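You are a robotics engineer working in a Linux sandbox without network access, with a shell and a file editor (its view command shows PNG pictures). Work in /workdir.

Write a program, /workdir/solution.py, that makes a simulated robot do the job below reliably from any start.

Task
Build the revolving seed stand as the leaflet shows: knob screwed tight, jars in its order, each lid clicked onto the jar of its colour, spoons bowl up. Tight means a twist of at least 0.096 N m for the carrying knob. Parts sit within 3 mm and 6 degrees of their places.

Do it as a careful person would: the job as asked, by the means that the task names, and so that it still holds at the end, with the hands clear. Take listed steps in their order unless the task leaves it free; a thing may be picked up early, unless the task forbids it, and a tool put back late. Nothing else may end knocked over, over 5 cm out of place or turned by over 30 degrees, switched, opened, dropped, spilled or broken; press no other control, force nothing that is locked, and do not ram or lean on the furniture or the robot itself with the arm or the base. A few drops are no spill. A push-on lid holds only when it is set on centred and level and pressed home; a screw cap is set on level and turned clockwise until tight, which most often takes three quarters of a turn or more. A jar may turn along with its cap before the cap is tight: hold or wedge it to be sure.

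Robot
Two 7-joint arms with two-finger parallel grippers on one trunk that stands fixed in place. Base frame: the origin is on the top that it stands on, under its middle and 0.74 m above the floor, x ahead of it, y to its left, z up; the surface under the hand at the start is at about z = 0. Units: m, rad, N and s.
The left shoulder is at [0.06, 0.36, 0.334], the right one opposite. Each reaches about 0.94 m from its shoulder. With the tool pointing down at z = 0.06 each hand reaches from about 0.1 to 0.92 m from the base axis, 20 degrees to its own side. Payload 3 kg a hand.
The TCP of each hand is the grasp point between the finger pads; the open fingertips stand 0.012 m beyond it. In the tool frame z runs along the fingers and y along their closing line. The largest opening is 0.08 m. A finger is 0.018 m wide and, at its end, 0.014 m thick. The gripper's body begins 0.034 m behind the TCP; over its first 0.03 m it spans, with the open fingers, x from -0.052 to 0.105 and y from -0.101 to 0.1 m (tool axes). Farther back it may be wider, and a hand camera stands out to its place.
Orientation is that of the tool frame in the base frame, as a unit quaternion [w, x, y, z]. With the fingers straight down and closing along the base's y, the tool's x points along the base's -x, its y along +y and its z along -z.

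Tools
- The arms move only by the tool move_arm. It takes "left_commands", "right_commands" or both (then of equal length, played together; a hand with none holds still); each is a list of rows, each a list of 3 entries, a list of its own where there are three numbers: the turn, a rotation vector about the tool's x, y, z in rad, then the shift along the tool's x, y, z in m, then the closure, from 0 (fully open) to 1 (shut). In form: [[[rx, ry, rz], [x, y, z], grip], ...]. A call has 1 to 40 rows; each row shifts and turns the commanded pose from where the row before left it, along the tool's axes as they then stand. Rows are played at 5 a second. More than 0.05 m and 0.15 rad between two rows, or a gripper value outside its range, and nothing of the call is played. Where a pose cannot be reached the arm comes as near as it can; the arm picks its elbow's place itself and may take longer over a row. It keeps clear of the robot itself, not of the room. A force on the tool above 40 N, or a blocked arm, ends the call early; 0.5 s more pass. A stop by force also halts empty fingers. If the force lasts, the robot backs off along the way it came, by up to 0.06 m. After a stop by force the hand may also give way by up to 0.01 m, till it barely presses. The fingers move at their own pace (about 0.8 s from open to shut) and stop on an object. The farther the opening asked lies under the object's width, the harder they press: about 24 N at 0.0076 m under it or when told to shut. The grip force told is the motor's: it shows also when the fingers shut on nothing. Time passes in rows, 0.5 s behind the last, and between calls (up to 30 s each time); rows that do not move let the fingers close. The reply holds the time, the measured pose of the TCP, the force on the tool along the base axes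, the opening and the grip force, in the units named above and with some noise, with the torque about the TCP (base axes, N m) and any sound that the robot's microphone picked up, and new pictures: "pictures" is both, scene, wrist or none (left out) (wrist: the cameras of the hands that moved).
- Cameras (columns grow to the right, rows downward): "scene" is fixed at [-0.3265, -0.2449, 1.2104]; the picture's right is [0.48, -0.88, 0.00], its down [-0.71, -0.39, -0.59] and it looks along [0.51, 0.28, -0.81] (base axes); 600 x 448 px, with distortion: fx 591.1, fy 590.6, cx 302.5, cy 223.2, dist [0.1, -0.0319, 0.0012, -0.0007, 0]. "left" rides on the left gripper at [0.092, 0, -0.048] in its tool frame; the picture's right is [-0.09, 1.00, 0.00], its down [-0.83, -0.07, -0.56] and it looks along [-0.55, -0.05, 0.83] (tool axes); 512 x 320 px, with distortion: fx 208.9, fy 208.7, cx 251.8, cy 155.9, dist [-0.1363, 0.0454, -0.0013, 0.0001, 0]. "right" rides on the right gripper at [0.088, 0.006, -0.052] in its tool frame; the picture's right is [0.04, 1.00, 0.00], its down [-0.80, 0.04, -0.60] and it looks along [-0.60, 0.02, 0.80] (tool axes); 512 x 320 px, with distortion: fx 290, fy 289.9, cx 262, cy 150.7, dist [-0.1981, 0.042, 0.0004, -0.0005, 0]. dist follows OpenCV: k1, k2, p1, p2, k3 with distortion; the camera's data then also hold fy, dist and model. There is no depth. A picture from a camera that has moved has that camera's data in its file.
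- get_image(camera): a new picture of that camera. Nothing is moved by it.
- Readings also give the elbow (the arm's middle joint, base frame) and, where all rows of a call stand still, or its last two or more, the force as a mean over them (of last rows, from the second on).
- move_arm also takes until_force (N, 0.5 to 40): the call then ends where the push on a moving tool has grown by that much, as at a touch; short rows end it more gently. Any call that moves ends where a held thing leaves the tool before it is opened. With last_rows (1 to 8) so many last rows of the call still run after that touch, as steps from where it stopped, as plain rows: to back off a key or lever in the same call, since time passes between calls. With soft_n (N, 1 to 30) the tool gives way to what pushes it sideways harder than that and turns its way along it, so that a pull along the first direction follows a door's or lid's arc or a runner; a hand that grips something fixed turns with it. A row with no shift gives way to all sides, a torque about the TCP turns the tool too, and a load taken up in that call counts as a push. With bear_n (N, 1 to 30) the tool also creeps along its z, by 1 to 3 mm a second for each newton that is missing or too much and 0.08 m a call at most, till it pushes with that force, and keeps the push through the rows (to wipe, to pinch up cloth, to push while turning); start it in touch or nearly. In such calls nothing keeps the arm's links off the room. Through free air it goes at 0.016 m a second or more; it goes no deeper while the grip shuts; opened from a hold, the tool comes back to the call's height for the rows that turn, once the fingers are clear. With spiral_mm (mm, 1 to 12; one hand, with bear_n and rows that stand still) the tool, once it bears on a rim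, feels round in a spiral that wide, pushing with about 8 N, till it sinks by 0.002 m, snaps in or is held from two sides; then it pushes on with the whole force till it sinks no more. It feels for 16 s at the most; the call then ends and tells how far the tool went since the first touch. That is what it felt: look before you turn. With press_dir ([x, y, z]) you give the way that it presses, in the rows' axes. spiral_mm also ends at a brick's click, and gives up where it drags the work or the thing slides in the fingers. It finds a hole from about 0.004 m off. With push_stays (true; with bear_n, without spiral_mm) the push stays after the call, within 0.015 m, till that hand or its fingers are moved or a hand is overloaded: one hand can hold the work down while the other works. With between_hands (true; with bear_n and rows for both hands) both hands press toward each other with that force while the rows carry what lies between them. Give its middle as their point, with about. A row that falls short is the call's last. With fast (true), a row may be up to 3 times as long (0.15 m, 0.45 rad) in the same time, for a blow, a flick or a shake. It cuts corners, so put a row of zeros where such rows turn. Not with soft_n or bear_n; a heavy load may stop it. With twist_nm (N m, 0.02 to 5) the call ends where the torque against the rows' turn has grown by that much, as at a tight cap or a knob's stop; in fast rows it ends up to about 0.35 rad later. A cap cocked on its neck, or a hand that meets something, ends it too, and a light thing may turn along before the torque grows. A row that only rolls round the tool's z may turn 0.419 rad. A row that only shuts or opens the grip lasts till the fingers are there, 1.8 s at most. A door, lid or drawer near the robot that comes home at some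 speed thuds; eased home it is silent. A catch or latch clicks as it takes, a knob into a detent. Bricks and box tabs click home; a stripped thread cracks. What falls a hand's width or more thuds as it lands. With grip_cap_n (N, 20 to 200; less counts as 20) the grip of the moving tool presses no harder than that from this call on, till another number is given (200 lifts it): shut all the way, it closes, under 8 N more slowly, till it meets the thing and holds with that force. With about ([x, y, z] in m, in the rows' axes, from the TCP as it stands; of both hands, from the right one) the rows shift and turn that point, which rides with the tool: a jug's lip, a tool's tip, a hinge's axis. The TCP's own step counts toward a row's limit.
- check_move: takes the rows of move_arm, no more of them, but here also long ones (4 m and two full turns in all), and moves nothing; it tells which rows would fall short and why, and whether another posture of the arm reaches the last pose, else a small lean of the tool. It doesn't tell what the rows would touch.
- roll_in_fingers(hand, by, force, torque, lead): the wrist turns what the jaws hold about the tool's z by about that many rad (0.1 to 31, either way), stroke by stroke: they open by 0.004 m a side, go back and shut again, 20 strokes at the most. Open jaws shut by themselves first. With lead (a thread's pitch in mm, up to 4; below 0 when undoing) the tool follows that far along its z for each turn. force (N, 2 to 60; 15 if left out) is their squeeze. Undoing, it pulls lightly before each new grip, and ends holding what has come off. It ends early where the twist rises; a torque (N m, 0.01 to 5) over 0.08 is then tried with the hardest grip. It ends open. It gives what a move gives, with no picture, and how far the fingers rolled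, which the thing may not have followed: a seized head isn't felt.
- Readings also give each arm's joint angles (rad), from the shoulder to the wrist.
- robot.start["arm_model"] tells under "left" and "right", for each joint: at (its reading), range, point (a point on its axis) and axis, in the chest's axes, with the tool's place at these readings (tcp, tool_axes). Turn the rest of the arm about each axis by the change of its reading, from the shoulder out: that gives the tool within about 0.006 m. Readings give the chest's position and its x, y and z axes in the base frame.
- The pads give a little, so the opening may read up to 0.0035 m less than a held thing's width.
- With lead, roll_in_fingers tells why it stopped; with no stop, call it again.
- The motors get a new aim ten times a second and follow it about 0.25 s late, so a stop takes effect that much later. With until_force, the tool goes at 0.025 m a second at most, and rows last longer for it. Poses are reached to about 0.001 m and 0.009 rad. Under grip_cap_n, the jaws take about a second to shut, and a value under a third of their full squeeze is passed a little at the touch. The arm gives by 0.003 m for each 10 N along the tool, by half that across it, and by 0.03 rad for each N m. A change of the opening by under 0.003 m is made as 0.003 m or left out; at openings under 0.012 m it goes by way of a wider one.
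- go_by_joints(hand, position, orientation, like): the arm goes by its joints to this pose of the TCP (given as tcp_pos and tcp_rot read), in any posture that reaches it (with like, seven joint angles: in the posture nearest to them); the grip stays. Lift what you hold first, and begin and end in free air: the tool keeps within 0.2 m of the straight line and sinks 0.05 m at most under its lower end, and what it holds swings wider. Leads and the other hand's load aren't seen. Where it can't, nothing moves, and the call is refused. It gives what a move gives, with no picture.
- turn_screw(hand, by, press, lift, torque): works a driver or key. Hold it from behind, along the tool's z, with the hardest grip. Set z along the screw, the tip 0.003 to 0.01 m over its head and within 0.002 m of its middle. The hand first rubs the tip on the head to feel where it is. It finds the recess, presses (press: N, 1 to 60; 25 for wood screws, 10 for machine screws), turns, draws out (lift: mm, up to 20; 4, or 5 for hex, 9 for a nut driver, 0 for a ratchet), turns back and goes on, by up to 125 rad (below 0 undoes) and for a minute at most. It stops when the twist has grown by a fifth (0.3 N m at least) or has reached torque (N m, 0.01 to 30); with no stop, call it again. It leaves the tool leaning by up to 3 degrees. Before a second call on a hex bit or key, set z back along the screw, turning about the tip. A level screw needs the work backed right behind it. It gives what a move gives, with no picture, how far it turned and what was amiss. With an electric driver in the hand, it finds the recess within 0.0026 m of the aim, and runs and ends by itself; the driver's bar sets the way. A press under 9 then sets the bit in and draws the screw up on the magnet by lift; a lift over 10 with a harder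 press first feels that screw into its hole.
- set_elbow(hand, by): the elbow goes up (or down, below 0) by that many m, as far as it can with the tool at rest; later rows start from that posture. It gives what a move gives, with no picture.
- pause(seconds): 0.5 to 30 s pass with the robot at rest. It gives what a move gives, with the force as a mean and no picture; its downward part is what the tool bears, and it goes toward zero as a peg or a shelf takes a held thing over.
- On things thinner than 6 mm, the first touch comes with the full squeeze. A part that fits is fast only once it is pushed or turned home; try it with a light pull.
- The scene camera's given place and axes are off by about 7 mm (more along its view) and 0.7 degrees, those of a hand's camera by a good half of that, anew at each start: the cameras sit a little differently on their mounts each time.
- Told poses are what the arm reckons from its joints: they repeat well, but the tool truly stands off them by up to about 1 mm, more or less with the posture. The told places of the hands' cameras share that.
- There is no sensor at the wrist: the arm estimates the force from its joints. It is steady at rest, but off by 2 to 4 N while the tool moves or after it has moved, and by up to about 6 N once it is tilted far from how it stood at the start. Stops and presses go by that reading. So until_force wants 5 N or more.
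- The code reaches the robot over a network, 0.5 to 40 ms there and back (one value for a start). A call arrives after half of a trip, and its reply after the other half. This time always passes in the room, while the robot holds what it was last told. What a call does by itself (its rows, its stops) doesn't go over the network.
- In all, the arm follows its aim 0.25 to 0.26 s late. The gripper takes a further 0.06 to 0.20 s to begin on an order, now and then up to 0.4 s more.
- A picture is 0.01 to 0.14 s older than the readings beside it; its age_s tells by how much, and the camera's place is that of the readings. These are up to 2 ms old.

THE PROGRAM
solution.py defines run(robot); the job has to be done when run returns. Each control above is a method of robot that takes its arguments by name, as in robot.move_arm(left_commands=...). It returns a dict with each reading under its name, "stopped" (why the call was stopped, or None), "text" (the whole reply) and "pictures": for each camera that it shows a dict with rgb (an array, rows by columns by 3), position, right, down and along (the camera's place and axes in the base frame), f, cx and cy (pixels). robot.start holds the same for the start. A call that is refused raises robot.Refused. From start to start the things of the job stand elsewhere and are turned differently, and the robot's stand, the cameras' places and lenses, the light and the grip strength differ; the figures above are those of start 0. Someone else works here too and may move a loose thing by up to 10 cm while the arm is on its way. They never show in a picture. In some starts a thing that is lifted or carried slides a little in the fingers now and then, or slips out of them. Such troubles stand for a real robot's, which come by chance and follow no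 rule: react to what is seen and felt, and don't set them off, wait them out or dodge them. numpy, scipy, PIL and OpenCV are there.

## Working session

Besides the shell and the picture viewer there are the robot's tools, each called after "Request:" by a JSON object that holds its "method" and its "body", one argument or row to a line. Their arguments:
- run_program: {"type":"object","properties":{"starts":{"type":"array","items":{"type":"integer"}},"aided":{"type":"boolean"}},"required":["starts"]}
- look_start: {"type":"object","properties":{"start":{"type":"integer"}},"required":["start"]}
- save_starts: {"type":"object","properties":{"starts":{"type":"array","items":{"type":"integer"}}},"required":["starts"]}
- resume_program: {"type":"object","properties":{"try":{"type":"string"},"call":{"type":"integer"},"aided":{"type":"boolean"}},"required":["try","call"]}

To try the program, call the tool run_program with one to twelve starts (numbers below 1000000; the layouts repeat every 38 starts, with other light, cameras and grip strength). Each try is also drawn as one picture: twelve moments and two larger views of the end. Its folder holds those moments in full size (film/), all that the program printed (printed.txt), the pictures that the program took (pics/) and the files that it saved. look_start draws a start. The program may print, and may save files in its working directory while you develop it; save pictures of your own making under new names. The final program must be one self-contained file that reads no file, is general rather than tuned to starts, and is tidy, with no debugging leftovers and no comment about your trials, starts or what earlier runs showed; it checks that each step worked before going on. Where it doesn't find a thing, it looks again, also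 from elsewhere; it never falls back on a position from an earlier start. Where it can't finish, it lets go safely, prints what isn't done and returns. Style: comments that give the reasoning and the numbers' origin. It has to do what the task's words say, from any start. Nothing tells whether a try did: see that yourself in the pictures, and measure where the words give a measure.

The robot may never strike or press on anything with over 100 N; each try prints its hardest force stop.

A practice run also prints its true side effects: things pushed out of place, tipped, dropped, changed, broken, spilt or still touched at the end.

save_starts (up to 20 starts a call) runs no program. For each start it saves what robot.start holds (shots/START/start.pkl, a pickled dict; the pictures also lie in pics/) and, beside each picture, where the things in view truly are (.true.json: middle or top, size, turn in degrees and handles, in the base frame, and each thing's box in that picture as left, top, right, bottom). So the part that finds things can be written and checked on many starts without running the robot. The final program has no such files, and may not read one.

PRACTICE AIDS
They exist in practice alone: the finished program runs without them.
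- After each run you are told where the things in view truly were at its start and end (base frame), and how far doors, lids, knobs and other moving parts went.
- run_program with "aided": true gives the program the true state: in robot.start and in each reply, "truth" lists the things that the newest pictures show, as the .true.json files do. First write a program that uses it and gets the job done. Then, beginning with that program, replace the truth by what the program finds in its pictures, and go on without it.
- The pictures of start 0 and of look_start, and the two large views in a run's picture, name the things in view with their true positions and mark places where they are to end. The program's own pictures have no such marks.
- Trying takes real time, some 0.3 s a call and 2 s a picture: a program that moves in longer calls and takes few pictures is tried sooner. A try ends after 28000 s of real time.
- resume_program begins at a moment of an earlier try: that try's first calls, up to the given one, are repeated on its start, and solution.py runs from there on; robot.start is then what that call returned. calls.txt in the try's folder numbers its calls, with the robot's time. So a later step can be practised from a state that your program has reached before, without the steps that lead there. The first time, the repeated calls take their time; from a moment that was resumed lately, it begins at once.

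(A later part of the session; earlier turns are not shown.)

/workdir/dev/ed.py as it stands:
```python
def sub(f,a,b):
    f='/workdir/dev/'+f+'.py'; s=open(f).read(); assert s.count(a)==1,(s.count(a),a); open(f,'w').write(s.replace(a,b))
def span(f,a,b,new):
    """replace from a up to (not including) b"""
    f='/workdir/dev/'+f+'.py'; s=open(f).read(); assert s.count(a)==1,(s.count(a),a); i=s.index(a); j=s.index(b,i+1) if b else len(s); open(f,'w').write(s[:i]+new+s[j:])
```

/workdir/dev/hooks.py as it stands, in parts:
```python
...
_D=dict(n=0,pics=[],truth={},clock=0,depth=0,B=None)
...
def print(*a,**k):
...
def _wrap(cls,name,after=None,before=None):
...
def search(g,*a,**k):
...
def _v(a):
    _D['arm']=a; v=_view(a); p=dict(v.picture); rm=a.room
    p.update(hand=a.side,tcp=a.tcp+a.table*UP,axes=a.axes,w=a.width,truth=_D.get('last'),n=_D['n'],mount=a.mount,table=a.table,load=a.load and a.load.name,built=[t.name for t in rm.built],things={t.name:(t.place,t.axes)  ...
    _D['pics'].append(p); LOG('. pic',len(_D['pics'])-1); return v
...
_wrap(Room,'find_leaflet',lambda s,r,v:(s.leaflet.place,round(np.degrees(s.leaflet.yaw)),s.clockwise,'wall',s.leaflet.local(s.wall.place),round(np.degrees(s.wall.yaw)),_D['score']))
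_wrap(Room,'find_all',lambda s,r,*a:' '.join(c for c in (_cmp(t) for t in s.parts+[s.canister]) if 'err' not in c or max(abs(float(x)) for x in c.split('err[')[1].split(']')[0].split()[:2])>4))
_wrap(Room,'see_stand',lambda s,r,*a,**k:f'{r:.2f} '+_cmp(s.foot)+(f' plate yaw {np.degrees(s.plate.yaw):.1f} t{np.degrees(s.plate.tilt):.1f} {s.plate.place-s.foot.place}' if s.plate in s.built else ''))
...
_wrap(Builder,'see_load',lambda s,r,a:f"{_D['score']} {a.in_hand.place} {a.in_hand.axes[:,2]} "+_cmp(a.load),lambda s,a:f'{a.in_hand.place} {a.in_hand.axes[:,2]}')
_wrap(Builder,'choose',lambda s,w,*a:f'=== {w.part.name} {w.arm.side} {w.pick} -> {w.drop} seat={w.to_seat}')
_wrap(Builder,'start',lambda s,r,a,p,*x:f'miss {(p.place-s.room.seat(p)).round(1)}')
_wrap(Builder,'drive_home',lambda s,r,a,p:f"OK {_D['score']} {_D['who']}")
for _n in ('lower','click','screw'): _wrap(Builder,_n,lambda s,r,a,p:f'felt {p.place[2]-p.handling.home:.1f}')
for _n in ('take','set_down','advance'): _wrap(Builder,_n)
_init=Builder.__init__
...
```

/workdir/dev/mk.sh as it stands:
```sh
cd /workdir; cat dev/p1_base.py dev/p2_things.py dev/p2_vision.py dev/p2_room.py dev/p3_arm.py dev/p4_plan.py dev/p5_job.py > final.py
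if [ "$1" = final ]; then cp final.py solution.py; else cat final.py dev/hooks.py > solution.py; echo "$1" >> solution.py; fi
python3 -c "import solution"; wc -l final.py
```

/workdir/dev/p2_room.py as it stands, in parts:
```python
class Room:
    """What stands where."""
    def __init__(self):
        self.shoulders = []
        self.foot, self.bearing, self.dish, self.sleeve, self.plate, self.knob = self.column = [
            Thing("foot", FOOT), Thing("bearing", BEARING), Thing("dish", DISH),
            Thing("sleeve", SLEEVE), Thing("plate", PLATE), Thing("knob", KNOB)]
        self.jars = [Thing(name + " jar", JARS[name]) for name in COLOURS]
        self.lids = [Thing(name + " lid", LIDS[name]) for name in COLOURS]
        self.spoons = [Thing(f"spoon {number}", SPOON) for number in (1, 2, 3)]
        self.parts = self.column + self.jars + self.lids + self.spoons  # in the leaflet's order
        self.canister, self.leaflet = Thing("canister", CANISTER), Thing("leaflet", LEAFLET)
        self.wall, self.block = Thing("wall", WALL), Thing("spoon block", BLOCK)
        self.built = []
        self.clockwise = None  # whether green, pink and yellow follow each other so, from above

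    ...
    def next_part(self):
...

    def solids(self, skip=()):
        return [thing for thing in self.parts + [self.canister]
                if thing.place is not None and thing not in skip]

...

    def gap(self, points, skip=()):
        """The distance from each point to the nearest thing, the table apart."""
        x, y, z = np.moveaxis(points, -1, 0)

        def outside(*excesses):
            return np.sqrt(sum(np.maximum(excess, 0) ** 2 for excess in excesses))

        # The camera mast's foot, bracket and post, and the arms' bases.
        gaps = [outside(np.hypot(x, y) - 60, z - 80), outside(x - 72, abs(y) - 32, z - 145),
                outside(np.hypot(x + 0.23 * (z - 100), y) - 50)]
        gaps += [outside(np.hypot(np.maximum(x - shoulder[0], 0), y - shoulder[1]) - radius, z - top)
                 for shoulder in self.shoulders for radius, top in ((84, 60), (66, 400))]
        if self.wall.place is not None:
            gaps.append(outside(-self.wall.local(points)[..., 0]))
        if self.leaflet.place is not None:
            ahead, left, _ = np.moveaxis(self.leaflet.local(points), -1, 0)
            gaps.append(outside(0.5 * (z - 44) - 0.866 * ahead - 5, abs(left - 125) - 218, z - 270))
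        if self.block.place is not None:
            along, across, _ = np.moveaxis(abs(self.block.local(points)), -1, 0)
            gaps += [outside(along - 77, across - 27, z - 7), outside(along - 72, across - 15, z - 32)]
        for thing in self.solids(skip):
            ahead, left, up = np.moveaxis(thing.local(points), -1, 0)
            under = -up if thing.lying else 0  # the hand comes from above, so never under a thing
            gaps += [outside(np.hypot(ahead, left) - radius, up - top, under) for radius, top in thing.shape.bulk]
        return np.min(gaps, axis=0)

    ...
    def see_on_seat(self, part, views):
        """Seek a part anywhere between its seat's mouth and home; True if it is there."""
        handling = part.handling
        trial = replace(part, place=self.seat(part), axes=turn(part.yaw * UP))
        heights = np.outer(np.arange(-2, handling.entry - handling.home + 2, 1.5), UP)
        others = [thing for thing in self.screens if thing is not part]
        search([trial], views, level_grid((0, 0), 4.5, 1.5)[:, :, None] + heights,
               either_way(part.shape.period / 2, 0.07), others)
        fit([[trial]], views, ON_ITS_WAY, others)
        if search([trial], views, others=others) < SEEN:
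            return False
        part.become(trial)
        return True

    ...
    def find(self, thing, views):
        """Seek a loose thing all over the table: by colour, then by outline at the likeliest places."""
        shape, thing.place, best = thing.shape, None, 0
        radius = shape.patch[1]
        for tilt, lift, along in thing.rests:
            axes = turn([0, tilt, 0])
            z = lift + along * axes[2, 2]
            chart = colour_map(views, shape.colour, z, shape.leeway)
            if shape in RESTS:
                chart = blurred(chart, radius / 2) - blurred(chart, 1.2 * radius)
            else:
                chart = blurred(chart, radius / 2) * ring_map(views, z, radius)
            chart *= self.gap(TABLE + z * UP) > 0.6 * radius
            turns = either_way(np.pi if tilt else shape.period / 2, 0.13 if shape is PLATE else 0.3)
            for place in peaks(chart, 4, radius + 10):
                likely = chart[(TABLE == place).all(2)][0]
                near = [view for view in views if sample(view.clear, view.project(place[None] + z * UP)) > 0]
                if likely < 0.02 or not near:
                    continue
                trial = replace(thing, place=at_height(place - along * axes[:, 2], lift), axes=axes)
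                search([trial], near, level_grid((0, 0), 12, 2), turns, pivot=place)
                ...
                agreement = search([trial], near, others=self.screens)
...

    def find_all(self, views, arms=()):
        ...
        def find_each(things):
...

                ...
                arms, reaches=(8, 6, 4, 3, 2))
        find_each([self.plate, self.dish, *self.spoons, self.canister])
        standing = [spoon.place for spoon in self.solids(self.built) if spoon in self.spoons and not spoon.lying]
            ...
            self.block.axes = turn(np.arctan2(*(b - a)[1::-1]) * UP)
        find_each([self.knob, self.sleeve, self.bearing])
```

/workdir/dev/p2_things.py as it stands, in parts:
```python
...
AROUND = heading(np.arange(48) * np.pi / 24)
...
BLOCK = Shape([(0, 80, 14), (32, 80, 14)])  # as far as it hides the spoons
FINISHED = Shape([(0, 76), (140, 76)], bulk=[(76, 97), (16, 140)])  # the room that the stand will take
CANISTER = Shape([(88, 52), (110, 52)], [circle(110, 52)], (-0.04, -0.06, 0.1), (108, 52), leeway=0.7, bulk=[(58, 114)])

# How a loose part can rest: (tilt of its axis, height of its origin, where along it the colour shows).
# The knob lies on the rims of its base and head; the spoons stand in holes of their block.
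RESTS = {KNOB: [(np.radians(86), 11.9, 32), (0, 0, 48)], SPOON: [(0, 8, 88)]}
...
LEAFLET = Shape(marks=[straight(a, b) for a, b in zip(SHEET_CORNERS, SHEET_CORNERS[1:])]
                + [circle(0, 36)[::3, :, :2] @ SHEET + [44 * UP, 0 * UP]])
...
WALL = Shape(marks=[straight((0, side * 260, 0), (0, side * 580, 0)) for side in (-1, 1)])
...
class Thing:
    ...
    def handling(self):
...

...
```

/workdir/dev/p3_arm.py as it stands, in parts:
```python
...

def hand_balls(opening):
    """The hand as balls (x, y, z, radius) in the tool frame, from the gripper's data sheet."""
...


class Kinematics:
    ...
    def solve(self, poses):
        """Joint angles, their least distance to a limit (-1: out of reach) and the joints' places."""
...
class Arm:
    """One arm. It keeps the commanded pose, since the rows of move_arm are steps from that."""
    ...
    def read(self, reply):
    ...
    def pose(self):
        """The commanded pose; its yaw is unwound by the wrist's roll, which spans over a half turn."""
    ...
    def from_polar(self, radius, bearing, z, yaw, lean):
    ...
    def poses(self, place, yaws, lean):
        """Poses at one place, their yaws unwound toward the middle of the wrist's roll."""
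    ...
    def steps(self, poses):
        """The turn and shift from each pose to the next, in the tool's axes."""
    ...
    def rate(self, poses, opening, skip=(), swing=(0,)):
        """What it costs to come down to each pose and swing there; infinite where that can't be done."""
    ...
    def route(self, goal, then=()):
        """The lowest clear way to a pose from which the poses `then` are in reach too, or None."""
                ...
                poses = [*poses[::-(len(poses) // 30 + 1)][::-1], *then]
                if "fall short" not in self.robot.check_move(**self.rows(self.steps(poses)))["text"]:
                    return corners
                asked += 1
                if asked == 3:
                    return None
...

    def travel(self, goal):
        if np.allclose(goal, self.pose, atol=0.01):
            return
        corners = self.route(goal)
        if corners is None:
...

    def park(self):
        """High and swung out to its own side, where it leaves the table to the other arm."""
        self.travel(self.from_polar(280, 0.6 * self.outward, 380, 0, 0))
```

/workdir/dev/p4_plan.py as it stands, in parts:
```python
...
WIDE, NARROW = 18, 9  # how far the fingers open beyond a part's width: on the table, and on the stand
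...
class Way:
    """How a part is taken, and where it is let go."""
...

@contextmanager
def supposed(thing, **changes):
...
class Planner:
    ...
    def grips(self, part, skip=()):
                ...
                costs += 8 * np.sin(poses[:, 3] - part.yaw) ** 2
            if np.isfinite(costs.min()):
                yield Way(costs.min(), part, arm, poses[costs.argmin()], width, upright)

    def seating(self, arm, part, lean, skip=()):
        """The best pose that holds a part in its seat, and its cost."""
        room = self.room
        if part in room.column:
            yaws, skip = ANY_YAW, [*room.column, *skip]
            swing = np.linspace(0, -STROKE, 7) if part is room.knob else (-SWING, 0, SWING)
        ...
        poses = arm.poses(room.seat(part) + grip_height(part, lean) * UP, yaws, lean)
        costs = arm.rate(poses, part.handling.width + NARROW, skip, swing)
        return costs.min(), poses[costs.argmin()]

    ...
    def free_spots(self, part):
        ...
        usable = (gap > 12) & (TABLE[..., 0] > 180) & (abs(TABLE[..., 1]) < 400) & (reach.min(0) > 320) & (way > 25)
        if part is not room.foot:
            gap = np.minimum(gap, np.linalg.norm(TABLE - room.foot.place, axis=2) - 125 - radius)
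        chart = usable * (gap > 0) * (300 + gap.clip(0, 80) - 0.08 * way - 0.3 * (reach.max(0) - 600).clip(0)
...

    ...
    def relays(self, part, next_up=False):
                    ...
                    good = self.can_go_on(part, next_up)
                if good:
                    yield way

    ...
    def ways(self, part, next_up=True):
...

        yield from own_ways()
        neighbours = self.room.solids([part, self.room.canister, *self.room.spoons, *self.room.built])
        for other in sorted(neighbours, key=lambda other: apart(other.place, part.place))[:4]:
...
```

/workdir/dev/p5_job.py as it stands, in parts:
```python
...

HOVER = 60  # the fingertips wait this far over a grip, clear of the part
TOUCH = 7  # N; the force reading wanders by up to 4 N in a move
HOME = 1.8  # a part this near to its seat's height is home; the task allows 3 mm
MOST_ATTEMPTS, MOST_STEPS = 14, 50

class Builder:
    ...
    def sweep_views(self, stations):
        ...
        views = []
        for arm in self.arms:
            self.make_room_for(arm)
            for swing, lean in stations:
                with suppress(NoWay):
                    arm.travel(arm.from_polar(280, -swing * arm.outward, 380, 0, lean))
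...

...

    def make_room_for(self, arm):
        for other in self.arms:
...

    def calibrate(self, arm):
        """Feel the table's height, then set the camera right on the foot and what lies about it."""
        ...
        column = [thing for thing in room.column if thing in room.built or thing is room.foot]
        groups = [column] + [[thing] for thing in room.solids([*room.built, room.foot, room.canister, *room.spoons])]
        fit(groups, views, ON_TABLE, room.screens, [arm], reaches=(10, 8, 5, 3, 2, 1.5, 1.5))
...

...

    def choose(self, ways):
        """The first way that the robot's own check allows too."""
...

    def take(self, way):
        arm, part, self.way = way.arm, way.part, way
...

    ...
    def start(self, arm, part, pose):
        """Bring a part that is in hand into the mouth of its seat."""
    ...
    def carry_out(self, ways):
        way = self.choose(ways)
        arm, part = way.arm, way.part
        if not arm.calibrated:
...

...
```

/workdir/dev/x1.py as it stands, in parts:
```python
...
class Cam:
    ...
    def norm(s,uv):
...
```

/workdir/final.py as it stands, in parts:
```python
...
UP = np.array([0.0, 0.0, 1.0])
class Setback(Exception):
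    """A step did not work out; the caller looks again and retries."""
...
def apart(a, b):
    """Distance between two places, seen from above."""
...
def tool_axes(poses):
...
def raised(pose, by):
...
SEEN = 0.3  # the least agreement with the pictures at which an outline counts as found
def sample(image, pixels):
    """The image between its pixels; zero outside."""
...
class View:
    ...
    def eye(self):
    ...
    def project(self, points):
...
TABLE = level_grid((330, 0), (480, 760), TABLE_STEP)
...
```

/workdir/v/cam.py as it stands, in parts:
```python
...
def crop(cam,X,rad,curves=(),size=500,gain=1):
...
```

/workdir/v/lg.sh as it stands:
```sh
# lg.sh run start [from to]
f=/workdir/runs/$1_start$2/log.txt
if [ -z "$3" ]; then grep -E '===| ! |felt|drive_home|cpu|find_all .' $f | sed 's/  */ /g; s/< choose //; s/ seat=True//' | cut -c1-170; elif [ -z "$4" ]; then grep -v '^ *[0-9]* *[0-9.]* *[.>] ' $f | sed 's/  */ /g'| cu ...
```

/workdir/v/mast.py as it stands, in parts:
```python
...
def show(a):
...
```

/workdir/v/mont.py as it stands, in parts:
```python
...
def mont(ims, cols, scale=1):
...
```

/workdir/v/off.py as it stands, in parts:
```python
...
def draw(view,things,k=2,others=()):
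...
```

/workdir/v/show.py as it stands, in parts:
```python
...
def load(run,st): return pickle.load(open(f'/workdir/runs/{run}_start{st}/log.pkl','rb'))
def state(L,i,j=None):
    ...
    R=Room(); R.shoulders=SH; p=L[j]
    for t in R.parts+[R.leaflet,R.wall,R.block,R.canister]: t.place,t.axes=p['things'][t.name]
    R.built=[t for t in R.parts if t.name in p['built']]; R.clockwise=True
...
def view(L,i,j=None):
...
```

View /tmp/s.png

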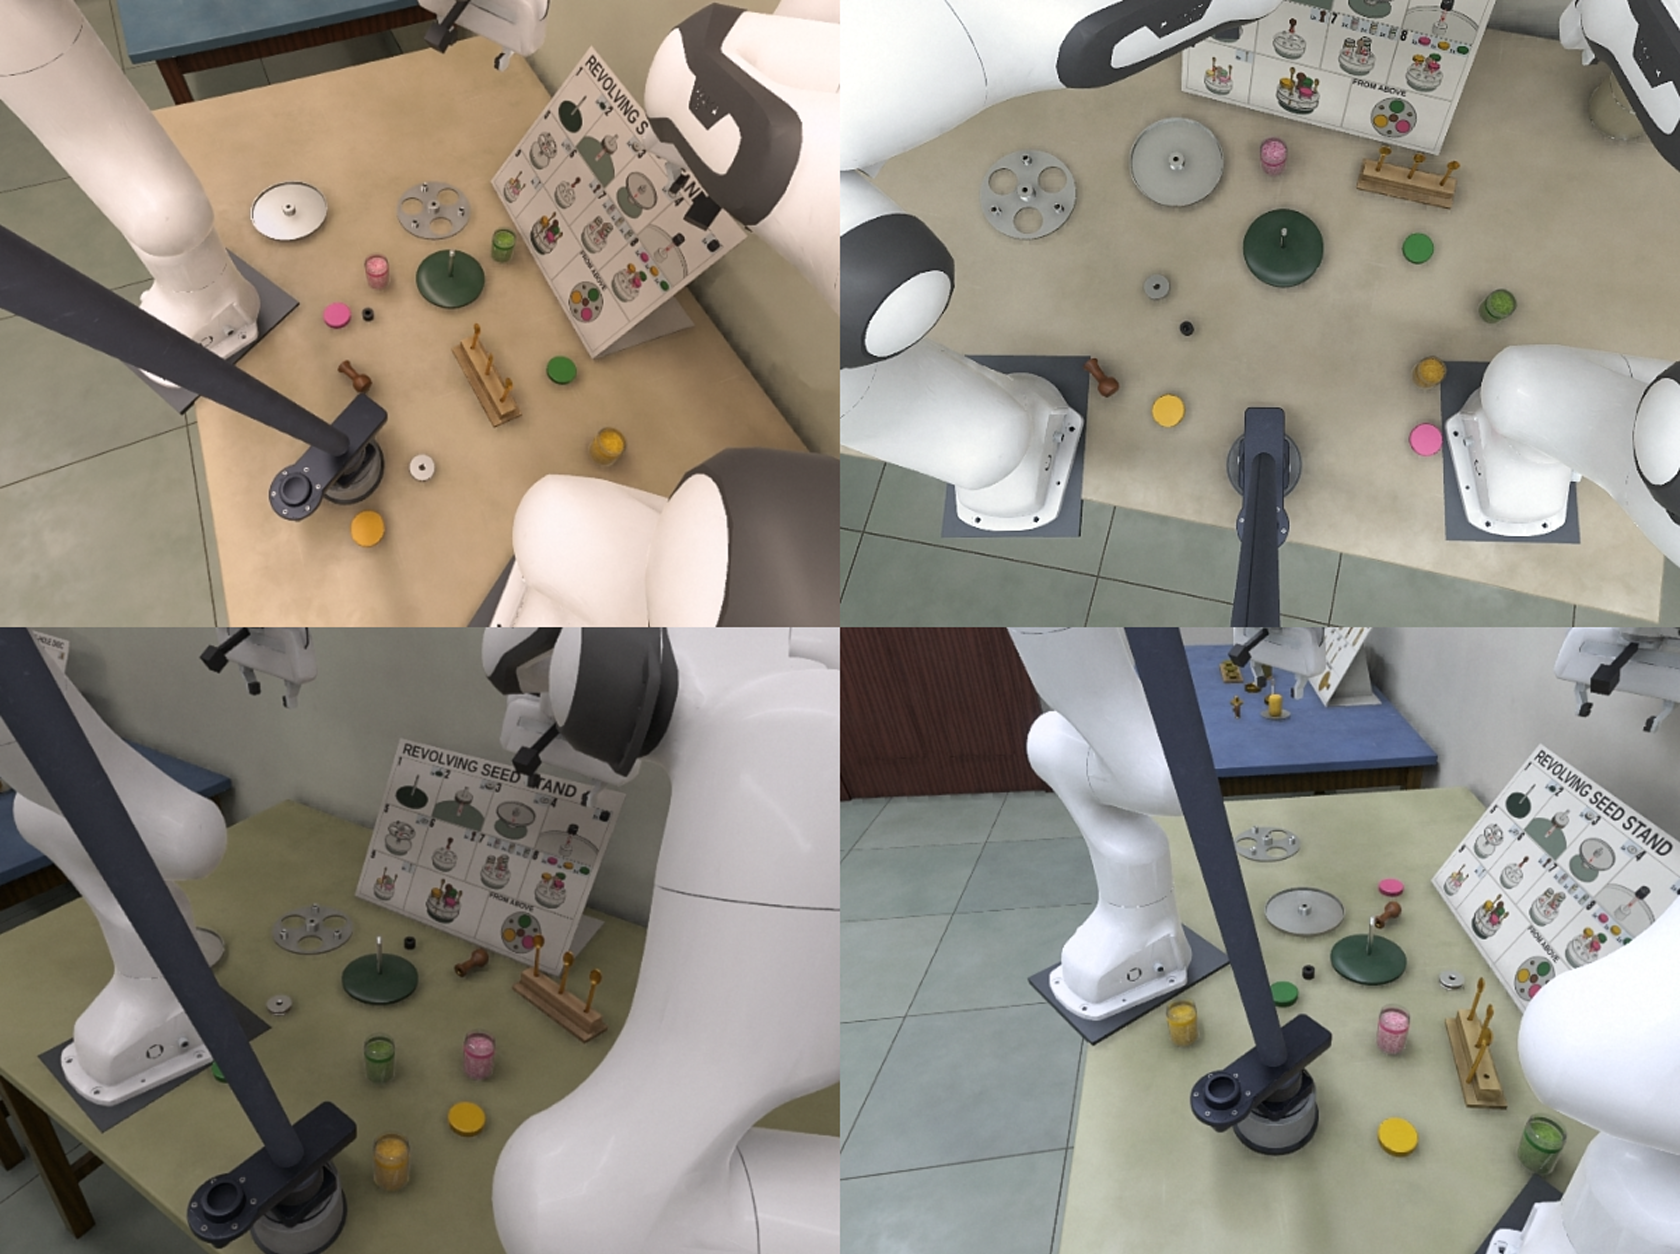

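```bash
cd /workdir && cat > /tmp/b.py <<'E'
exec(open('/workdir/v/off.py').read())
import re
O=pickle.load(open('runs/026_start7/probe.pkl','rb'))
def cls(t,n):
    if 'fall short' not in t: return 'ok'
    rows=[int(x) for x in re.search(r'row ([0-9, ]+)\(',t).group(1).split(',')]
    c='B' if "robot's body" in t else 'O' if 'other arm' in t else 'J'
    return 'p' if rows[-1]<n else c
class RB: pass
rb=RB(); rb.start=pickle.load(open('/workdir/shots/7/start.pkl','rb')); room=Room(); A={h:Arm(rb,h,room) for h in('left','right')}
C=[];Y=[]
hand=hand_balls(60)
for o in O:
    c=cls(o[-1],o[-2])
    if c in 'Jp': continue
    a=A[o[1]]; q=o[2]; J=a.kin.solve(q)[2][0]
    C.append(np.r_[q[:3]+hand[:,:3]@tool_axes(q).T,[J[4]+s*(J[3]-J[4]) for s in(0,.2,.4)]]); Y.append(c=='ok')
C=np.array(C);Y=np.array(Y);R=np.r_[hand[:,3],[70]*3]; x,y,z=np.moveaxis(C,-1,0)
def out(*e): return np.sqrt(sum(np.maximum(k,0)**2 for k in e))
def gap(p):
    g=[out(np.hypot(x,y)-p[0],z-p[1]),out(x-p[2],abs(y)-p[3],z-p[4]),out(np.hypot(x+.23*(z-100),y)-p[5])]
    r=np.hypot(np.maximum(x-60,0),abs(y)-360); g+=[out(r-p[6],z-p[7]),out(r-p[8],z-p[9])]
    return (np.min(g,0)-R).min(1)
def loss(p): g=gap(p)-2.5; return (np.where(Y,4/(1+np.exp(g/2)),1/(1+np.exp(-g/2)))).sum()+((p-p0)**2).sum()/1000
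p0=np.array([60,80,72,32,145,20,84,60,66,400.]); p=p0.copy()
for it in range(6):
    for k in range(10):
        p[k]+=min((-8,-4,-2,0,2,4,8),key=lambda d:loss(p+d*np.eye(10)[k]))
g=gap(p)>2.5; print(p,'ok&pass',(g&Y).sum(),'ok&barred',(~g&Y).sum(),'bad&pass',(g&~Y).sum(),'bad&barred',(~g&~Y).sum())
E
OMP_NUM_THREADS=1 python3 /tmp/b.py
```

```text
[ 44.  48.  28.   2.  97.   6.  96.  94.  90. 380.] ok&pass 342 ok&barred 2 bad&pass 93 bad&barred 414
```

```bash
cd /workdir
python3 - <<'E'
import sys; sys.path.insert(0,'/workdir/dev')
from ed import *
span('p2_things','CANISTER = ','\n# How a loose','')
sub('p2_room','''        self.canister, self.leaflet = Thing("canister", CANISTER), Thing("leaflet", LEAFLET)
        self.wall, self.block = Thing("wall", WALL), Thing("spoon block", BLOCK)
''','''        self.leaflet, self.wall = Thing("leaflet", LEAFLET), Thing("wall", WALL)
        self.block = Thing("spoon block", BLOCK)
        self.spread = np.zeros(len(AROUND))  # how far out parts have lain, in each direction
''')
sub('p2_room','''        return [thing for thing in self.parts + [self.canister]
                if thing.place is not None and thing not in skip]''','''        return [part for part in self.parts if part.place is not None and part not in skip]''')
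sub('p2_room','''    def gap(self, points, skip=()):
        """The distance from each point to the nearest thing, the table apart."""''','''    def gap(self, points, skip=(), wary=True):
        """The distance from each point to the nearest thing, the table apart.

        Wary: more than a hand's reach beyond where the parts lie, other people's things may stand.
        """''')
sub('p2_room','''outside(np.hypot(x, y) - 60, z - 80), outside(x - 72, abs(y) - 32, z - 145),
                outside(np.hypot(x + 0.23 * (z - 100), y) - 50)]''','''outside(np.hypot(x, y) - 50, z - 70), outside(x - 68, abs(y) - 25, z - 135),
                outside(np.hypot(x + 0.23 * (z - 100), y) - 18)]''')
sub('p2_room','''((84, 60), (66, 400))]
''','''((86, 60), (76, 400))]
        if wary:
            gaps.append(outside(125 - (points @ AROUND.T - self.spread).max(-1), z - 125))
''')
sub('p2_room','self.gap(TABLE + z * UP) >','self.gap(TABLE + z * UP, wary=False) >')
sub('p2_room','*self.spoons, self.canister])','*self.spoons])')
sub('p2_room','''        find_each([self.knob, self.sleeve, self.bearing])
''','''        find_each([self.knob, self.sleeve, self.bearing])
        self.spread = np.max([self.spread] + [AROUND @ part.middle for part in self.solids()], axis=0)
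''')
sub('p2_room','''others=others) < SEEN:''','''others=others) < SEEN + 0.1 or trial.place[2] < handling.home - 4:''')
sub('p3_arm','''    def travel(self''','''    def reaches(self, pose):
        """Whether the robot's own check lets the hand come down to a pose."""
        return self.route(raised(pose, HOVER), [pose]) is not None

    def travel(self''')
sub('p3_arm','''def hand_balls''','''HOVER = 60  # the fingertips wait this far over a grip, clear of the part


def hand_balls''')
sub('p3_arm','''                if "fall short" not in self.robot.check_move(**self.rows(self.steps(poses)))["text"]:
                    return corners
                asked += 1
                if asked == 3:''','''                verdict = self.robot.check_move(**self.rows(self.steps(poses)))["text"]
                if "fall short" not in verdict:
                    return corners
                asked += 1
                if asked == 3 or "no clear posture" in verdict:''')
sub('p3_arm','''        if np.allclose(goal, self.pose, atol=0.01):
            return
''','')
sub('p3_arm','''        self.travel(self.from_polar(280, 0.6 * self.outward, 380, 0, 0))''','''        goal = self.from_polar(280, 0.6 * self.outward, 380, 0, 0)
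        if np.linalg.norm(goal[:3] - self.aim) > 5:
            self.travel(goal)''')
sub('p5_job','''HOVER = 60  # the fingertips wait this far over a grip, clear of the part
''','')
# planner
sub('p4_plan','''@contextmanager''','''def best_pose(arm, poses, costs, ask):
    """The cheapest pose and its cost; with ask, the cheapest that the robot's own check allows too."""
    for index in np.argsort(costs)[:6]:
        if np.isfinite(costs[index]) and (not ask or arm.reaches(poses[index])):
            return costs[index], poses[index]
    return np.inf, poses[0]


@contextmanager''')
sub('p4_plan','''            if np.isfinite(costs.min()):
                yield Way(costs.min(), part, arm, poses[costs.argmin()], width, upright)''','''            cost, pose = best_pose(arm, poses, costs, ask=not skip)
            if np.isfinite(cost):
                yield Way(cost, part, arm, pose, width, upright)''')
sub('p4_plan','''        room = self.room
        if part in room.column:
            yaws, skip''','''        room, ask = self.room, not skip
        if part in room.column:
            yaws, skip''')
sub('p4_plan','''        costs = arm.rate(poses, part.handling.width + NARROW, skip, swing)
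        return costs.min(), poses[costs.argmin()]''','''        return best_pose(arm, poses, arm.rate(poses, part.handling.width + NARROW, skip, swing), ask)''')
sub('p4_plan','''                if good:
                    yield way''','''                if good and way.arm.reaches(way.drop):
                    yield way''')
sub('p4_plan','''[part, self.room.canister, *self''','''[part, *self''')
# job
span('p5_job','''    def choose(self''','''    def take(''','')
sub('p5_job','''        way = self.choose(ways)
''','''        way = next(iter(ways), None)
        if way is None:
            raise Setback(f"no hand can go on with the {self.room.next_part.name}")
''')
sub('p5_job','''        if part is not room.foot:
            self.carry_out''','''        for arm in self.arms:
            arm.park()
        if part is not room.foot:
            self.carry_out''')
sub('p5_job','''room.foot, room.canister, *room''','''room.foot, *room''')
span('p5_job','''    def make_room_for''','''    def calibrate''','')
sub('p5_job','''        for arm in self.arms:
            self.make_room_for(arm)
''','''        for arm, other in itertools.permutations(self.arms):
            other.park()
            arm.opening = 20  # nearly shut, the fingers hide least
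''')
sub('hooks',"s.parts+[s.canister]","s.parts")
sub('hooks',",rm.canister]","]")
span('hooks',"_wrap(Builder,'choose'","_wrap(Builder,'start'","""_wrap(Builder,'take',None,lambda s,w:f'=== {w.part.name} {w.arm.side} {w.pick.round(1)} -> {w.drop.round(1)} seat={w.to_seat}')
_wrap(Room,'see_on_seat',lambda s,r,*a:f"{r} {_D['score']} {_D['who']}")
""")
sub('hooks',"('take','set_down','advance')","('set_down','advance','drive_home','survey')")
span('hooks',"_wrap(Builder,'drive_home'","for _n in ('lower'","")
E
sed -i 's/,R.canister\]/]/' v/show.py; sed -i 's/drive_home|cpu/see_on_seat|cpu/; s/< choose /> take /' v/lg.sh
sh dev/mk.sh "MOST_ATTEMPTS=5"
```

```text
1483 final.py
```

Request:
{"method": "run_program", "body": {
  "starts": [7,1,0,5],
  "aided": true
}}

```text
start 7: the program ran to its end; ended at 1386 s after 1367 calls; force stops 0; side effects: none; picture: runs/027_start7/film.png
truly, at the start (base frame, m): iron stand foot middle [0.322, 0.034, 0.043], turned -99.0 degrees; thrust bearing middle [0.14, 0.03, 0.003], turned 45.0 degrees; turning dish middle [0.508, 0.264, 0.007], turned 89.0 degrees; spacer sleeve middle [0.174, 0.128, 0.005], turned 70.0 degrees; jar plate middle [0.247, 0.461, 0.008], turned 6.0 degrees; green seed jar middle [0.287, 0.134, 0.029], turned -166.0 degrees; yellow seed jar middle [0.055, -0.139, 0.029], turned 157.0 degrees; pink seed jar middle [0.323, -0.222, 0.029], turned -177.0 degrees; seed spoon middle [0.489, -0.08, 0.057], turned -107.0 degrees; seed spoon middle [0.474, -0.128, 0.057], turned -107.0 degrees; seed spoon middle [0.46, -0.176, 0.057], turned -107.0 degrees; carrying knob middle [0.468, 0.136, 0.012], turned -46.0 degrees; green jar lid middle [0.225, -0.128, 0.004], turned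 -120.0 degrees; yellow jar lid middle [0.225, -0.224, 0.004], turned -23.0 degrees; pink jar lid middle [0.49, 0.041, 0.004], turned 12.0 degrees; leaflet middle [0.678, 0.029, 0.131], turned -103.0 degrees
truly, at the end (base frame, m): iron stand foot middle [0.322, 0.033, 0.043], turned -104.0 degrees; turning dish middle [0.322, 0.033, 0.033], turned 167.0 degrees; jar plate middle [0.322, 0.033, 0.067], turned 34.0 degrees; green seed jar middle [0.364, 0.035, 0.059], turned 116.0 degrees; yellow seed jar middle [0.299, 0.069, 0.059], turned 63.0 degrees; pink seed jar middle [0.302, -0.005, 0.059], turned 106.0 degrees; seed spoon middle [0.268, 0.029, 0.079], turned 180.0 degrees; seed spoon middle [0.346, 0.081, 0.079], turned -104.0 degrees; seed spoon middle [0.352, -0.012, 0.079], turned -79.0 degrees; carrying knob middle [0.322, 0.033, 0.107], turned -87.0 degrees; green jar lid middle [0.364, 0.035, 0.088], turned -109.0 degrees; yellow jar lid middle [0.299, 0.069, 0.088], turned -179.0 degrees; pink jar lid middle [0.302, -0.005, 0.088], turned -55.0 degrees; steel canister lid middle [0.562, -0.482, 0.098], turned 140.0 degrees; steel canister middle [0.562, -0.483, 0.051], turned 140.0 degrees
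Setback: the bearing isn't home.
Setback: the right arm stopped in row 10 (right hand): it sank and bea
Setback: the left arm stopped in row 1 (left hand): the held thing lef
The knob is tight: it bore 0.53 N m.
Setback: the spoon 3 isn't home.
The stand is built.

start 1: the program ran to its end; ended at 1267 s after 1245 calls; force stops 0; side effects: none; picture: runs/027_start1/film.png
truly, at the start (base frame, m): iron stand foot middle [0.366, 0.052, 0.041], turned -66.0 degrees; thrust bearing middle [0.438, 0.146, 0.001], turned -23.0 degrees; turning dish middle [0.255, 0.476, 0.005], turned -105.0 degrees; spacer sleeve middle [0.134, -0.054, 0.003], turned 13.0 degrees; jar plate middle [0.331, 0.23, 0.006], turned 78.0 degrees; green seed jar middle [0.234, 0.036, 0.027], turned -53.0 degrees; yellow seed jar middle [0.385, -0.086, 0.027], turned 112.0 degrees; pink seed jar middle [0.378, -0.177, 0.027], turned -161.0 degrees; seed spoon middle [0.518, -0.065, 0.055], turned -93.0 degrees; seed spoon middle [0.515, -0.115, 0.055], turned -93.0 degrees; seed spoon middle [0.512, -0.165, 0.055], turned -74.0 degrees; carrying knob middle [0.479, 0.085, 0.01], turned 5.0 degrees; green jar lid middle [0.189, -0.044, 0.002], turned 100.0 degrees; yellow jar lid middle [0.134, 0.112, 0.002], turned 174.0 degrees; pink jar lid middle [0.453, -0.308, 0.002], turned -105.0 degrees; steel canister lid middle [0.765, -0.376, 0.096], turned -163.0 degrees
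truly, at the end (base frame, m): turning dish middle [0.366, 0.052, 0.031], turned -50.0 degrees; jar plate middle [0.366, 0.052, 0.065], turned 0.0 degrees; green seed jar middle [0.402, 0.031, 0.057], turned -67.0 degrees; yellow seed jar middle [0.366, 0.094, 0.057], turned 124.0 degrees; pink seed jar middle [0.329, 0.032, 0.057], turned 112.0 degrees; seed spoon middle [0.413, 0.079, 0.077], turned -158.0 degrees; seed spoon middle [0.365, -0.002, 0.077], turned -98.0 degrees; seed spoon middle [0.318, 0.08, 0.077], turned -28.0 degrees; carrying knob middle [0.366, 0.052, 0.105], turned -75.0 degrees; green jar lid middle [0.402, 0.031, 0.086], turned 49.0 degrees; pink jar lid middle [0.329, 0.032, 0.086], turned 171.0 degrees
Setback: the right arm stopped in row 5 (right hand): the held thing l
The knob is tight: it bore 0.45 N m.
The stand is built.

start 0: the program ran to its end; ended at 869 s after 750 calls; force stops 0; side effects: none; picture: runs/027_start0/film.png
truly, at the start (base frame, m): iron stand foot middle [0.393, 0.181, 0.045], turned -107.0 degrees; thrust bearing middle [0.27, 0.127, 0.005], turned -165.0 degrees; turning dish middle [0.359, 0.54, 0.009], turned -106.0 degrees; spacer sleeve middle [0.209, -0.026, 0.007], turned 53.0 degrees; jar plate middle [0.367, 0.347, 0.01], turned 16.0 degrees; green seed jar middle [0.289, 0.239, 0.031], turned -92.0 degrees; yellow seed jar middle [0.363, -0.169, 0.031], turned -23.0 degrees; pink seed jar middle [0.472, 0.119, 0.031], turned 154.0 degrees; seed spoon middle [0.429, 0.025, 0.059], turned -47.0 degrees; seed spoon middle [0.463, -0.012, 0.059], turned -47.0 degrees; seed spoon middle [0.497, -0.049, 0.059], turned -47.0 degrees; carrying knob middle [0.503, 0.304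, 0.014], turned -61.0 degrees; green jar lid middle [0.194, 0.07, 0.006], turned 35.0 degrees; yellow jar lid middle [0.193, 0.157, 0.006], turned -147.0 degrees; pink jar lid middle [0.184, -0.126, 0.006], turned 170.0 degrees; steel canister lid middle [0.642, -0.391, 0.1], turned 166.0 degrees
truly, at the end (base frame, m): iron stand foot middle [0.358, 0.125, 0.045], turned -115.0 degrees; turning dish middle [0.358, 0.124, 0.035], turned 38.0 degrees; jar plate middle [0.358, 0.125, 0.069], turned -30.0 degrees; green seed jar middle [0.379, 0.088, 0.061], turned -129.0 degrees; yellow seed jar middle [0.363, -0.169, 0.031], turned -23.0 degrees; pink seed jar middle [0.518, 0.058, 0.021], turned -145.0 degrees; seed spoon middle [0.429, 0.025, 0.059], turned -47.0 degrees; seed spoon middle [0.463, -0.012, 0.059], turned -47.0 degrees; seed spoon middle [0.497, -0.049, 0.059], turned -47.0 degrees; carrying knob middle [0.358, 0.125, 0.109], turned 79.0 degrees; green jar lid middle [0.194, 0.07, 0.006], turned 35.0 degrees; yellow jar lid middle [0.193, 0.157, 0.006], turned -147.0 degrees; pink jar lid middle [0.184, -0.126, 0.006], turned 170.0 degrees
Setback: the left arm stopped in row 5 (left hand): the held thing lef
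The knob is tight: it bore 0.36 N m.
Setback: the pink jar wasn't found.
Setback: the pink jar wasn't found.
Setback: the pink jar wasn't found.
Setback: the pink jar wasn't found.
Not done: pink jar, yellow jar, green lid, pink lid, yellow lid, spoon

start 5: the program ran to its end; ended at 1345 s after 1296 calls; force stops 0; side effects: none; picture: runs/027_start5/film.png
truly, at the start (base frame, m): iron stand foot middle [0.379, 0.085, 0.044], turned -143.0 degrees; thrust bearing middle [0.362, 0.422, 0.004], turned -100.0 degrees; turning dish middle [0.358, 0.289, 0.008], turned 115.0 degrees; spacer sleeve middle [0.237, 0.175, 0.006], turned 1.0 degrees; jar plate middle [0.19, 0.555, 0.009], turned -84.0 degrees; green seed jar middle [0.316, -0.042, 0.03], turned -4.0 degrees; yellow seed jar middle [0.364, -0.151, 0.03], turned -79.0 degrees; pink seed jar middle [0.385, -0.023, 0.03], turned 126.0 degrees; seed spoon middle [0.482, -0.071, 0.057], turned -58.0 degrees; seed spoon middle [0.505, -0.124, 0.058], turned -80.0 degrees; seed spoon middle [0.513, -0.173, 0.058], turned -80.0 degrees; carrying knob middle [0.5, 0.073, 0.013], turned -7.0 degrees; green jar lid middle [0.159, 0.094, 0.005], turned 175.0 degrees; yellow jar lid middle [0.164, -0.081, 0.005], turned 18.0 degrees; pink jar lid middle [0.259, 0.11, 0.005], turned 16.0 degrees; leaflet middle [0.646, 0.194, 0.131], turned -79.0 degrees
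truly, at the end (base frame, m): iron stand foot middle [0.351, 0.143, 0.044], turned -153.0 degrees; turning dish middle [0.351, 0.143, 0.034], turned 74.0 degrees; jar plate middle [0.351, 0.143, 0.068], turned -62.0 degrees; green seed jar middle [0.389, 0.164, 0.06], turned -4.0 degrees; yellow seed jar middle [0.314, 0.166, 0.06], turned 105.0 degrees; pink seed jar middle [0.35, 0.101, 0.06], turned 77.0 degrees; seed spoon middle [0.353, 0.197, 0.08], turned 73.0 degrees; seed spoon middle [0.304, 0.117, 0.08], turned -137.0 degrees; seed spoon middle [0.39, -0.108, 0.002], turned -111.0 degrees; carrying knob middle [0.351, 0.143, 0.108], turned -60.0 degrees; green jar lid middle [0.389, 0.164, 0.089], turned -168.0 degrees; yellow jar lid middle [0.314, 0.166, 0.089], turned 136.0 degrees; pink jar lid middle [0.35, 0.101, 0.089], turned 76.0 degrees
Setback: the stand isn't where it was.
The knob is tight: it bore 0.43 N m.
Setback: the right arm stopped in row 9 (right hand): the held thing l
Setback: the spoon 3 wasn't found.
Setback: the spoon 3 wasn't found.
Setback: the spoon 3 wasn't found.
Not done: spoon 3
```

```bash
cd /workdir && cat > v/ev.sh <<'E'
# events with context: ev.sh run start [ctx]
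sed "s/  */ /g; s/'until_force': /uf/; s/; the commanded.*//; s/ (right hand)//; s/ (left hand)//" /workdir/runs/$1_start$2/log.txt | grep -v -E "wasn't found| pic | check " | grep -B${3:-4} ' ! ' | cut -c1-200
E
for s in 7 1 0 5; do echo == $s; sh v/ev.sh 027 $s; done
```

```text
== 7
 132 147.6 . r 4 [287.1 -3.2 146. ] F [ 2. -3. 0.] M -0.13 w 79.8 0.0 
 135 148.7 . r 3 [323.3 32.2 146.7] F [-0. -3. -1.] M -0.09 w 79.8 0.0 
 135 148.7 < see_on_seat True 0.83 bearing[322.1 32.3 20.8]t1.2 err[ 0. -0.7 1. ]T1
 135 148.7 < see_stand 0.84 foot[321.7 32.6 0. ]t0.0 err[-0.3 -0.4 0.7]T0
 135 148.7 ! drive_home the bearing isn't home score 0.84 bearing[322. 32. 20.8]t1.1 err[-0. -1. 1.]T1
--
 319 333.8 . r 2 {uf7} [322. 32.2 107.3] F [-1. -0. -0.] M -0.12 w 18.1 27.5 
 320 334.5 . r 1 [323. 32.6 106.5] F [-0. -0. -0.] M -0.05 w 18.1 26.9 
 321 336.3 . r 8 {uf7} [323. 32.8 104.4] F [-0. 0. -2.] M -0.1 w 18.1 26.8 stopped in row 7: touch
 322 343.9 . r 10 {'bear_n': 7, 'spiral_mm': 4} [321.3 32.3 59.8] F [1. 0. 1.] M 0.02 w 18.1 27.6 the right tool went since the first touch: [-0.0017, -0.0004, -0.0445] | stopped in row 10: it sank an
 322 343.9 ! start the right arm stopped in row 10: it sank and bears again, or is held from two sides score 0.45 sleeve[320.6 33.6 102.3]t0.3 err[-1.4 0.5 2. ]T1
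--
 499 494.5 < see_load 0.6 [ 0.64 29.21 3.31] [-0.01 -1. -0.08] knob[486.6 115.1 47.7]t85.9 err[-0.5 -1.3 0.9]T86
 501 499.9 . l 24 [468.8 233.5 48.5] F [ 1. -1. 0.] M 0.04 w 58.7 27.3 
 502 500.6 . l 1 [468.4 234.4 48.4] F [0. 1. 1.] M 0.11 w 58.7 0.3 
 503 501.1 . l 1 [468. 233.9 48.6] F [0. 1. 2.] M 0.08 w 14.8 0.0 stopped in row 1: the held thing left the tool
 503 501.1 ! set_down the left arm stopped in row 1: the held thing left the tool score 0.6 knob[486.6 115.1 47.7]t85.9 err[-0.5 -1.3 0.9]T86
--
1294 1307.0 . r 4 [399.2 6.1 159.9] F [-2. -2. 0.] M -0.06 w 80.0 0.0 
1297 1308.2 . r 3 [352.8 -14.3 160.2] F [ 0. -1. -2.] M -0.06 w 80.0 0.1 
1297 1308.2 < see_on_seat True 0.53 spoon 3[351.3 -11.1 31.2]t0.9 err[-0.8 0.1 1.4]T1
1297 1308.2 < see_stand 0.57 foot[321. 32.5 0.9]t0.1 err[-1. -0.4 1.6]T0 plate yaw 4.1 t0.2 [ 0.03 0.2 59.31]
1297 1308.2 ! drive_home the spoon 3 isn't home score 0.57 knob[321. 32.7 80.5]t0.1 err[-1. -0.3 0.5]T0
== 1
 364 353.6 . r 1 [331.4 231.2 63. ] F [0. 0. 0.] M 0.07 w 41.6 0.0 
 365 356.2 . r 11 {uf7} [331.7 231.2 13. ] F [0. 1. 1.] M 0.03 w 41.6 0.1 
 366 357.9 . r 1 [331.3 231.2 12.9] F [ 1. 1. -0.] M -0.05 w 23.0 33.9 
 367 359.1 . r 6 [331.4 231.3 38.4] F [-1. -0. -3.] M -0.14 w 0.0 25.4 stopped in row 5: the held thing left the tool
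 367 359.1 ! advance the right arm stopped in row 5: the held thing left the tool score 0.78 plate[332. 231.1 0.2]t0.0 err[1. 1.1 0. ]T0
== 0
 85 106.9 . l 6 [471.3 119.9 92.6] F [ 2. -1. -1.] M 0.08 w 40.3 23.7 
 85 106.9 > see_load [ 0.65 0. 57.53] [-0. -0. -1.]
 86 106.9 < see_load 0.59 [ 0.58 0.17 57.7 ] [-0.01 -0. -1. ] pink jar[470.9 119.8 34.6]t0.2 err[ 0. -0.1 -0.1]T0
 88 108.5 . l 23 [446.9 98.9 176.4] F [ 0. -1. -0.] M 0.07 w 0.0 18.1 heard: thud | stopped in row 5: the held thing left the tool
 88 108.5 ! set_down the left arm stopped in row 5: the held thing left the tool score 0.59 pink jar[470.9 119.8 34.6]t0.2 err[ 0. -0.1 -0.1]T0
== 5
 188 182.8 . l 16 [343.8 120.7 118.1] F [-2. -1. -0.] M 0.12 w 37.0 29.0 
 191 184.8 . l 7 [414.3 50.5 117.9] F [-3. -1. 1.] M 0.21 w 37.0 28.7 
 194 186.0 . l 3 [379. 85.4 118.1] F [-2. -0. -1.] M 0.1 w 37.0 28.8 
 194 186.0 < see_stand -0.00 foot[366.7 87. -0. ]t0.0 err[ 12.7 -55. 0.4]T0
 194 186.0 ! start the stand isn't where it was score -0.0 foot[366.7 87. -0. ]t0.0 err[ 12.7 -55. 0.4]T0
--
1075 1110.8 . r 6 [ 513.4 -172.3 112.8] F [ 2. -0. -0.] M -0.03 w 5.3 29.1 
1075 1110.8 > see_load [ 0.96 -0. 71.13] [-0.02 0. -1. ]
1076 1110.8 < see_load 0.49 [ 0.15 1.61 71.13] [-0.02 -0.02 -1. ] spoon 1[ 515.2 -171.8 43.1]t1.8 err[ 0.3 -0.1 7.7]T3
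1078 1113.0 . r 28 [431.3 -89.8 220. ] F [1. 0. 2.] M -0.04 w 0.0 22.6 heard: thud | stopped in row 9: the held thing left the tool
1078 1113.0 ! start the right arm stopped in row 9: the held thing left the tool score 0.49 spoon 1[ 515.2 -171.8 43.1]t1.8 err[ 0.3 -0.1 7.7]T3
```

```bash
cd /workdir
cat > v/crop.py <<'E'
# crop.py run start x y z first last [half]  -> crops about a place
exec(open('/workdir/v/show.py').read().split("if __name__")[0])
def crops(L,P,idx,half=45,n=6,things=None):
    o=[]
    for i in idx:
        v=view(L,i); q=v.project(np.array([P],float))[0]
        if sample(v.clear,q[None])[0,0]<1: continue
        im=v.picture['rgb'][...,::-1] if things is None else draw(v,things,1)[::-1,::-1]
        o.append((np.linalg.norm(v.eye-P)/L[i]['f'],cv2.resize(cv2.getRectSubPix(np.ascontiguousarray(im),(2*half,2*half),tuple(q)),(270,270),interpolation=cv2.INTER_CUBIC)[::-1,::-1]))
    return [x[1] for x in sorted(o,key=lambda x:x[0])[:n]]
E
cat > /tmp/a.py <<'E'
exec(open('/workdir/v/crop.py').read())
L=load('027',0); ims=crops(L,[518,58,21],range(len(L)-10,len(L)))
L=load('027',5); ims+=crops(L,[390,-108,3],range(len(L)-10,len(L)))
cv2.imwrite('/tmp/s.png',mont(ims,6,1))
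E
OMP_NUM_THREADS=1 python3 /tmp/a.py; for s in 7 1; do sh v/lg.sh 027 $s x | grep -A7 '=== spoon' | head -0;  sed 's/  */ /g' runs/027_start$s/log.txt | grep -E 'spiral|see_on_seat|felt' | sed 's/.*< //; s/see_on_seat //; s/.*spiral.*went since the first touch:/SPIRAL/' | cut -c1-70 | paste -sd' ' ; done
```

```text
lower felt -1.1 True 0.83 bearing[322.1 32.3 20.8]t1.2 err[ 0. -0.7 1. ]T1 True 0.78 bearing[321.7 32.9 19.6]t1.7 err[-0.4 -0.1 -0.2]T1 lower felt 0.1 True 0.85 bearing[322.1 32.3 16.8]t1.0 err[ 0.1 -0.7 0. ]T1 lower felt 0.3 True 0.66 dish[321.8 32. 26.2]t1.8 err[ 0.6 -0.9 -0.7]T1 SPIRAL [-0.0017, -0.0004, -0.0445] | stopped in row 10 (right hand): i True 0.74 sleeve[320. 31.6 44.5]t0.4 err[-2. -1.4 -0.8]T1 lower felt 0.3 True 0.65 sleeve[320.5 32. 44.2]t3.3 err[-1.1 0.2 -1.1]T1 lower felt -2.3 True 0.65 plate[321.5 32. 60.2]t0.4 err[-0.6 0.1 1.3]T0 False 0.07 knob[320.7 31.5 79.2]t2.0 err[-156.5 -234.9 94.3]T85 screw felt -0.9 True 0.73 knob[320.9 32.7 79.7]t0.1 err[-1.1 -0.2 -0.4]T0 lower felt 4.1 True 0.68 green jar[364.2 34.3 29.6]t0.1 err[ 0.1 0.3 -0.2]T0 lower felt 0.4 True 0.71 pink jar[300.7 -4.7 29.5]t0.1 err[-0.3 0.3 -0.4]T0 lower felt 0.7 True 0.68 yellow jar[298.4 68.7 29.6]t0.1 err[-0.5 -0.4 -0.3]T0 click felt 0.9 True 0.61 green lid[362. 34.6 84. ]t1.2 err[-1. -0.5 0.1]T0 click felt 0.6 True 0.64 pink lid[300.3 -3.4 83.7]t0.6 err[ 0.3 -0.3 -0.2]T0 click felt 0.8 True 0.61 yellow lid[299.5 68.8 83.9]t0.4 err[-0.4 -0.2 0. ]T0 lower felt 0.4 True 0.5 spoon 1[267.7 29. 30.6]t0.7 err[-0.3 -0.4 0.8]T0 lower felt 1.9 True 0.59 spoon 2[346.4 82.1 30.4]t0.9 err[-1.1 0.5 0.6]T1 lower felt 0.6 True 0.53 spoon 3[351.3 -11.1 31.2]t0.9 err[-0.8 0.1 1.4]T1 True 0.57 spoon 3[351.5 -11.3 29. ]t1.1 err[-1.2 0.1 -0.8]T1 lower felt -0.2 True 0.62 spoon 3[352.7 -11.2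 29.4]t1.1 err[-0.1 0.1 -0.6]T0
lower felt -1.6 True 0.8 bearing[367.3 52.2 17.6]t1.4 err[1.2 0.3 0.4]T3 lower felt -0.6 True 0.61 dish[366.4 52.6 24.6]t0.3 err[ 0.3 0.6 -1.8]T0 lower felt 0.4 True 0.74 sleeve[364.6 50.8 44.5]t3.6 err[-0.3 -0.7 -0.4]T1 False 0.07 plate[361.1 57. 57.2]t1.5 err[ 30.3 -174.1 57. ]T0 lower felt 0.2 True 0.6 plate[365.7 51.9 59.4]t0.1 err[-0.3 -0.1 0.2]T0 screw felt -2.4 True 0.74 knob[365.2 52.1 80.4]t0.4 err[-1. 0.1 -0.2]T0 lower felt 0.5 True 0.66 green jar[403.4 32.9 29.9]t0.1 err[ 0.4 -0.1 -0.3]T0 lower felt 1.2 True 0.72 pink jar[327.1 29.4 27.9]t1.0 err[-1.5 -0.2 -2.5]T0 lower felt 1.5 True 0.61 yellow jar[365.5 95.5 30.7]t0.7 err[ 0.4 -1.2 0.5]T0 click felt 0.7 True 0.65 green lid[400.9 32.7 84.2]t0.4 err[-1.1 0.6 -0.2]T0 click felt 0.4 True 0.59 pink lid[328.7 32.1 83.1]t1.1 err[-0.2 0.1 -1.1]T0 click felt 0.7 True 0.55 yellow lid[366.7 93.7 84.2]t0.3 err[-0.3 -0.3 0. ]T0 lower felt 0.0 True 0.42 spoon 1[318.9 80.9 30. ]t0.8 err[-0.3 0.3 -0.2]T0 lower felt 0.3 True 0.52 spoon 2[413.7 78.4 30.2]t0.6 err[ 0.4 0.8 -0. ]T0 lower felt 0.3 True 0.5 spoon 3[365.8 -1.7 30.8]t0.7 err[0.2 0.6 0.6]T0
```

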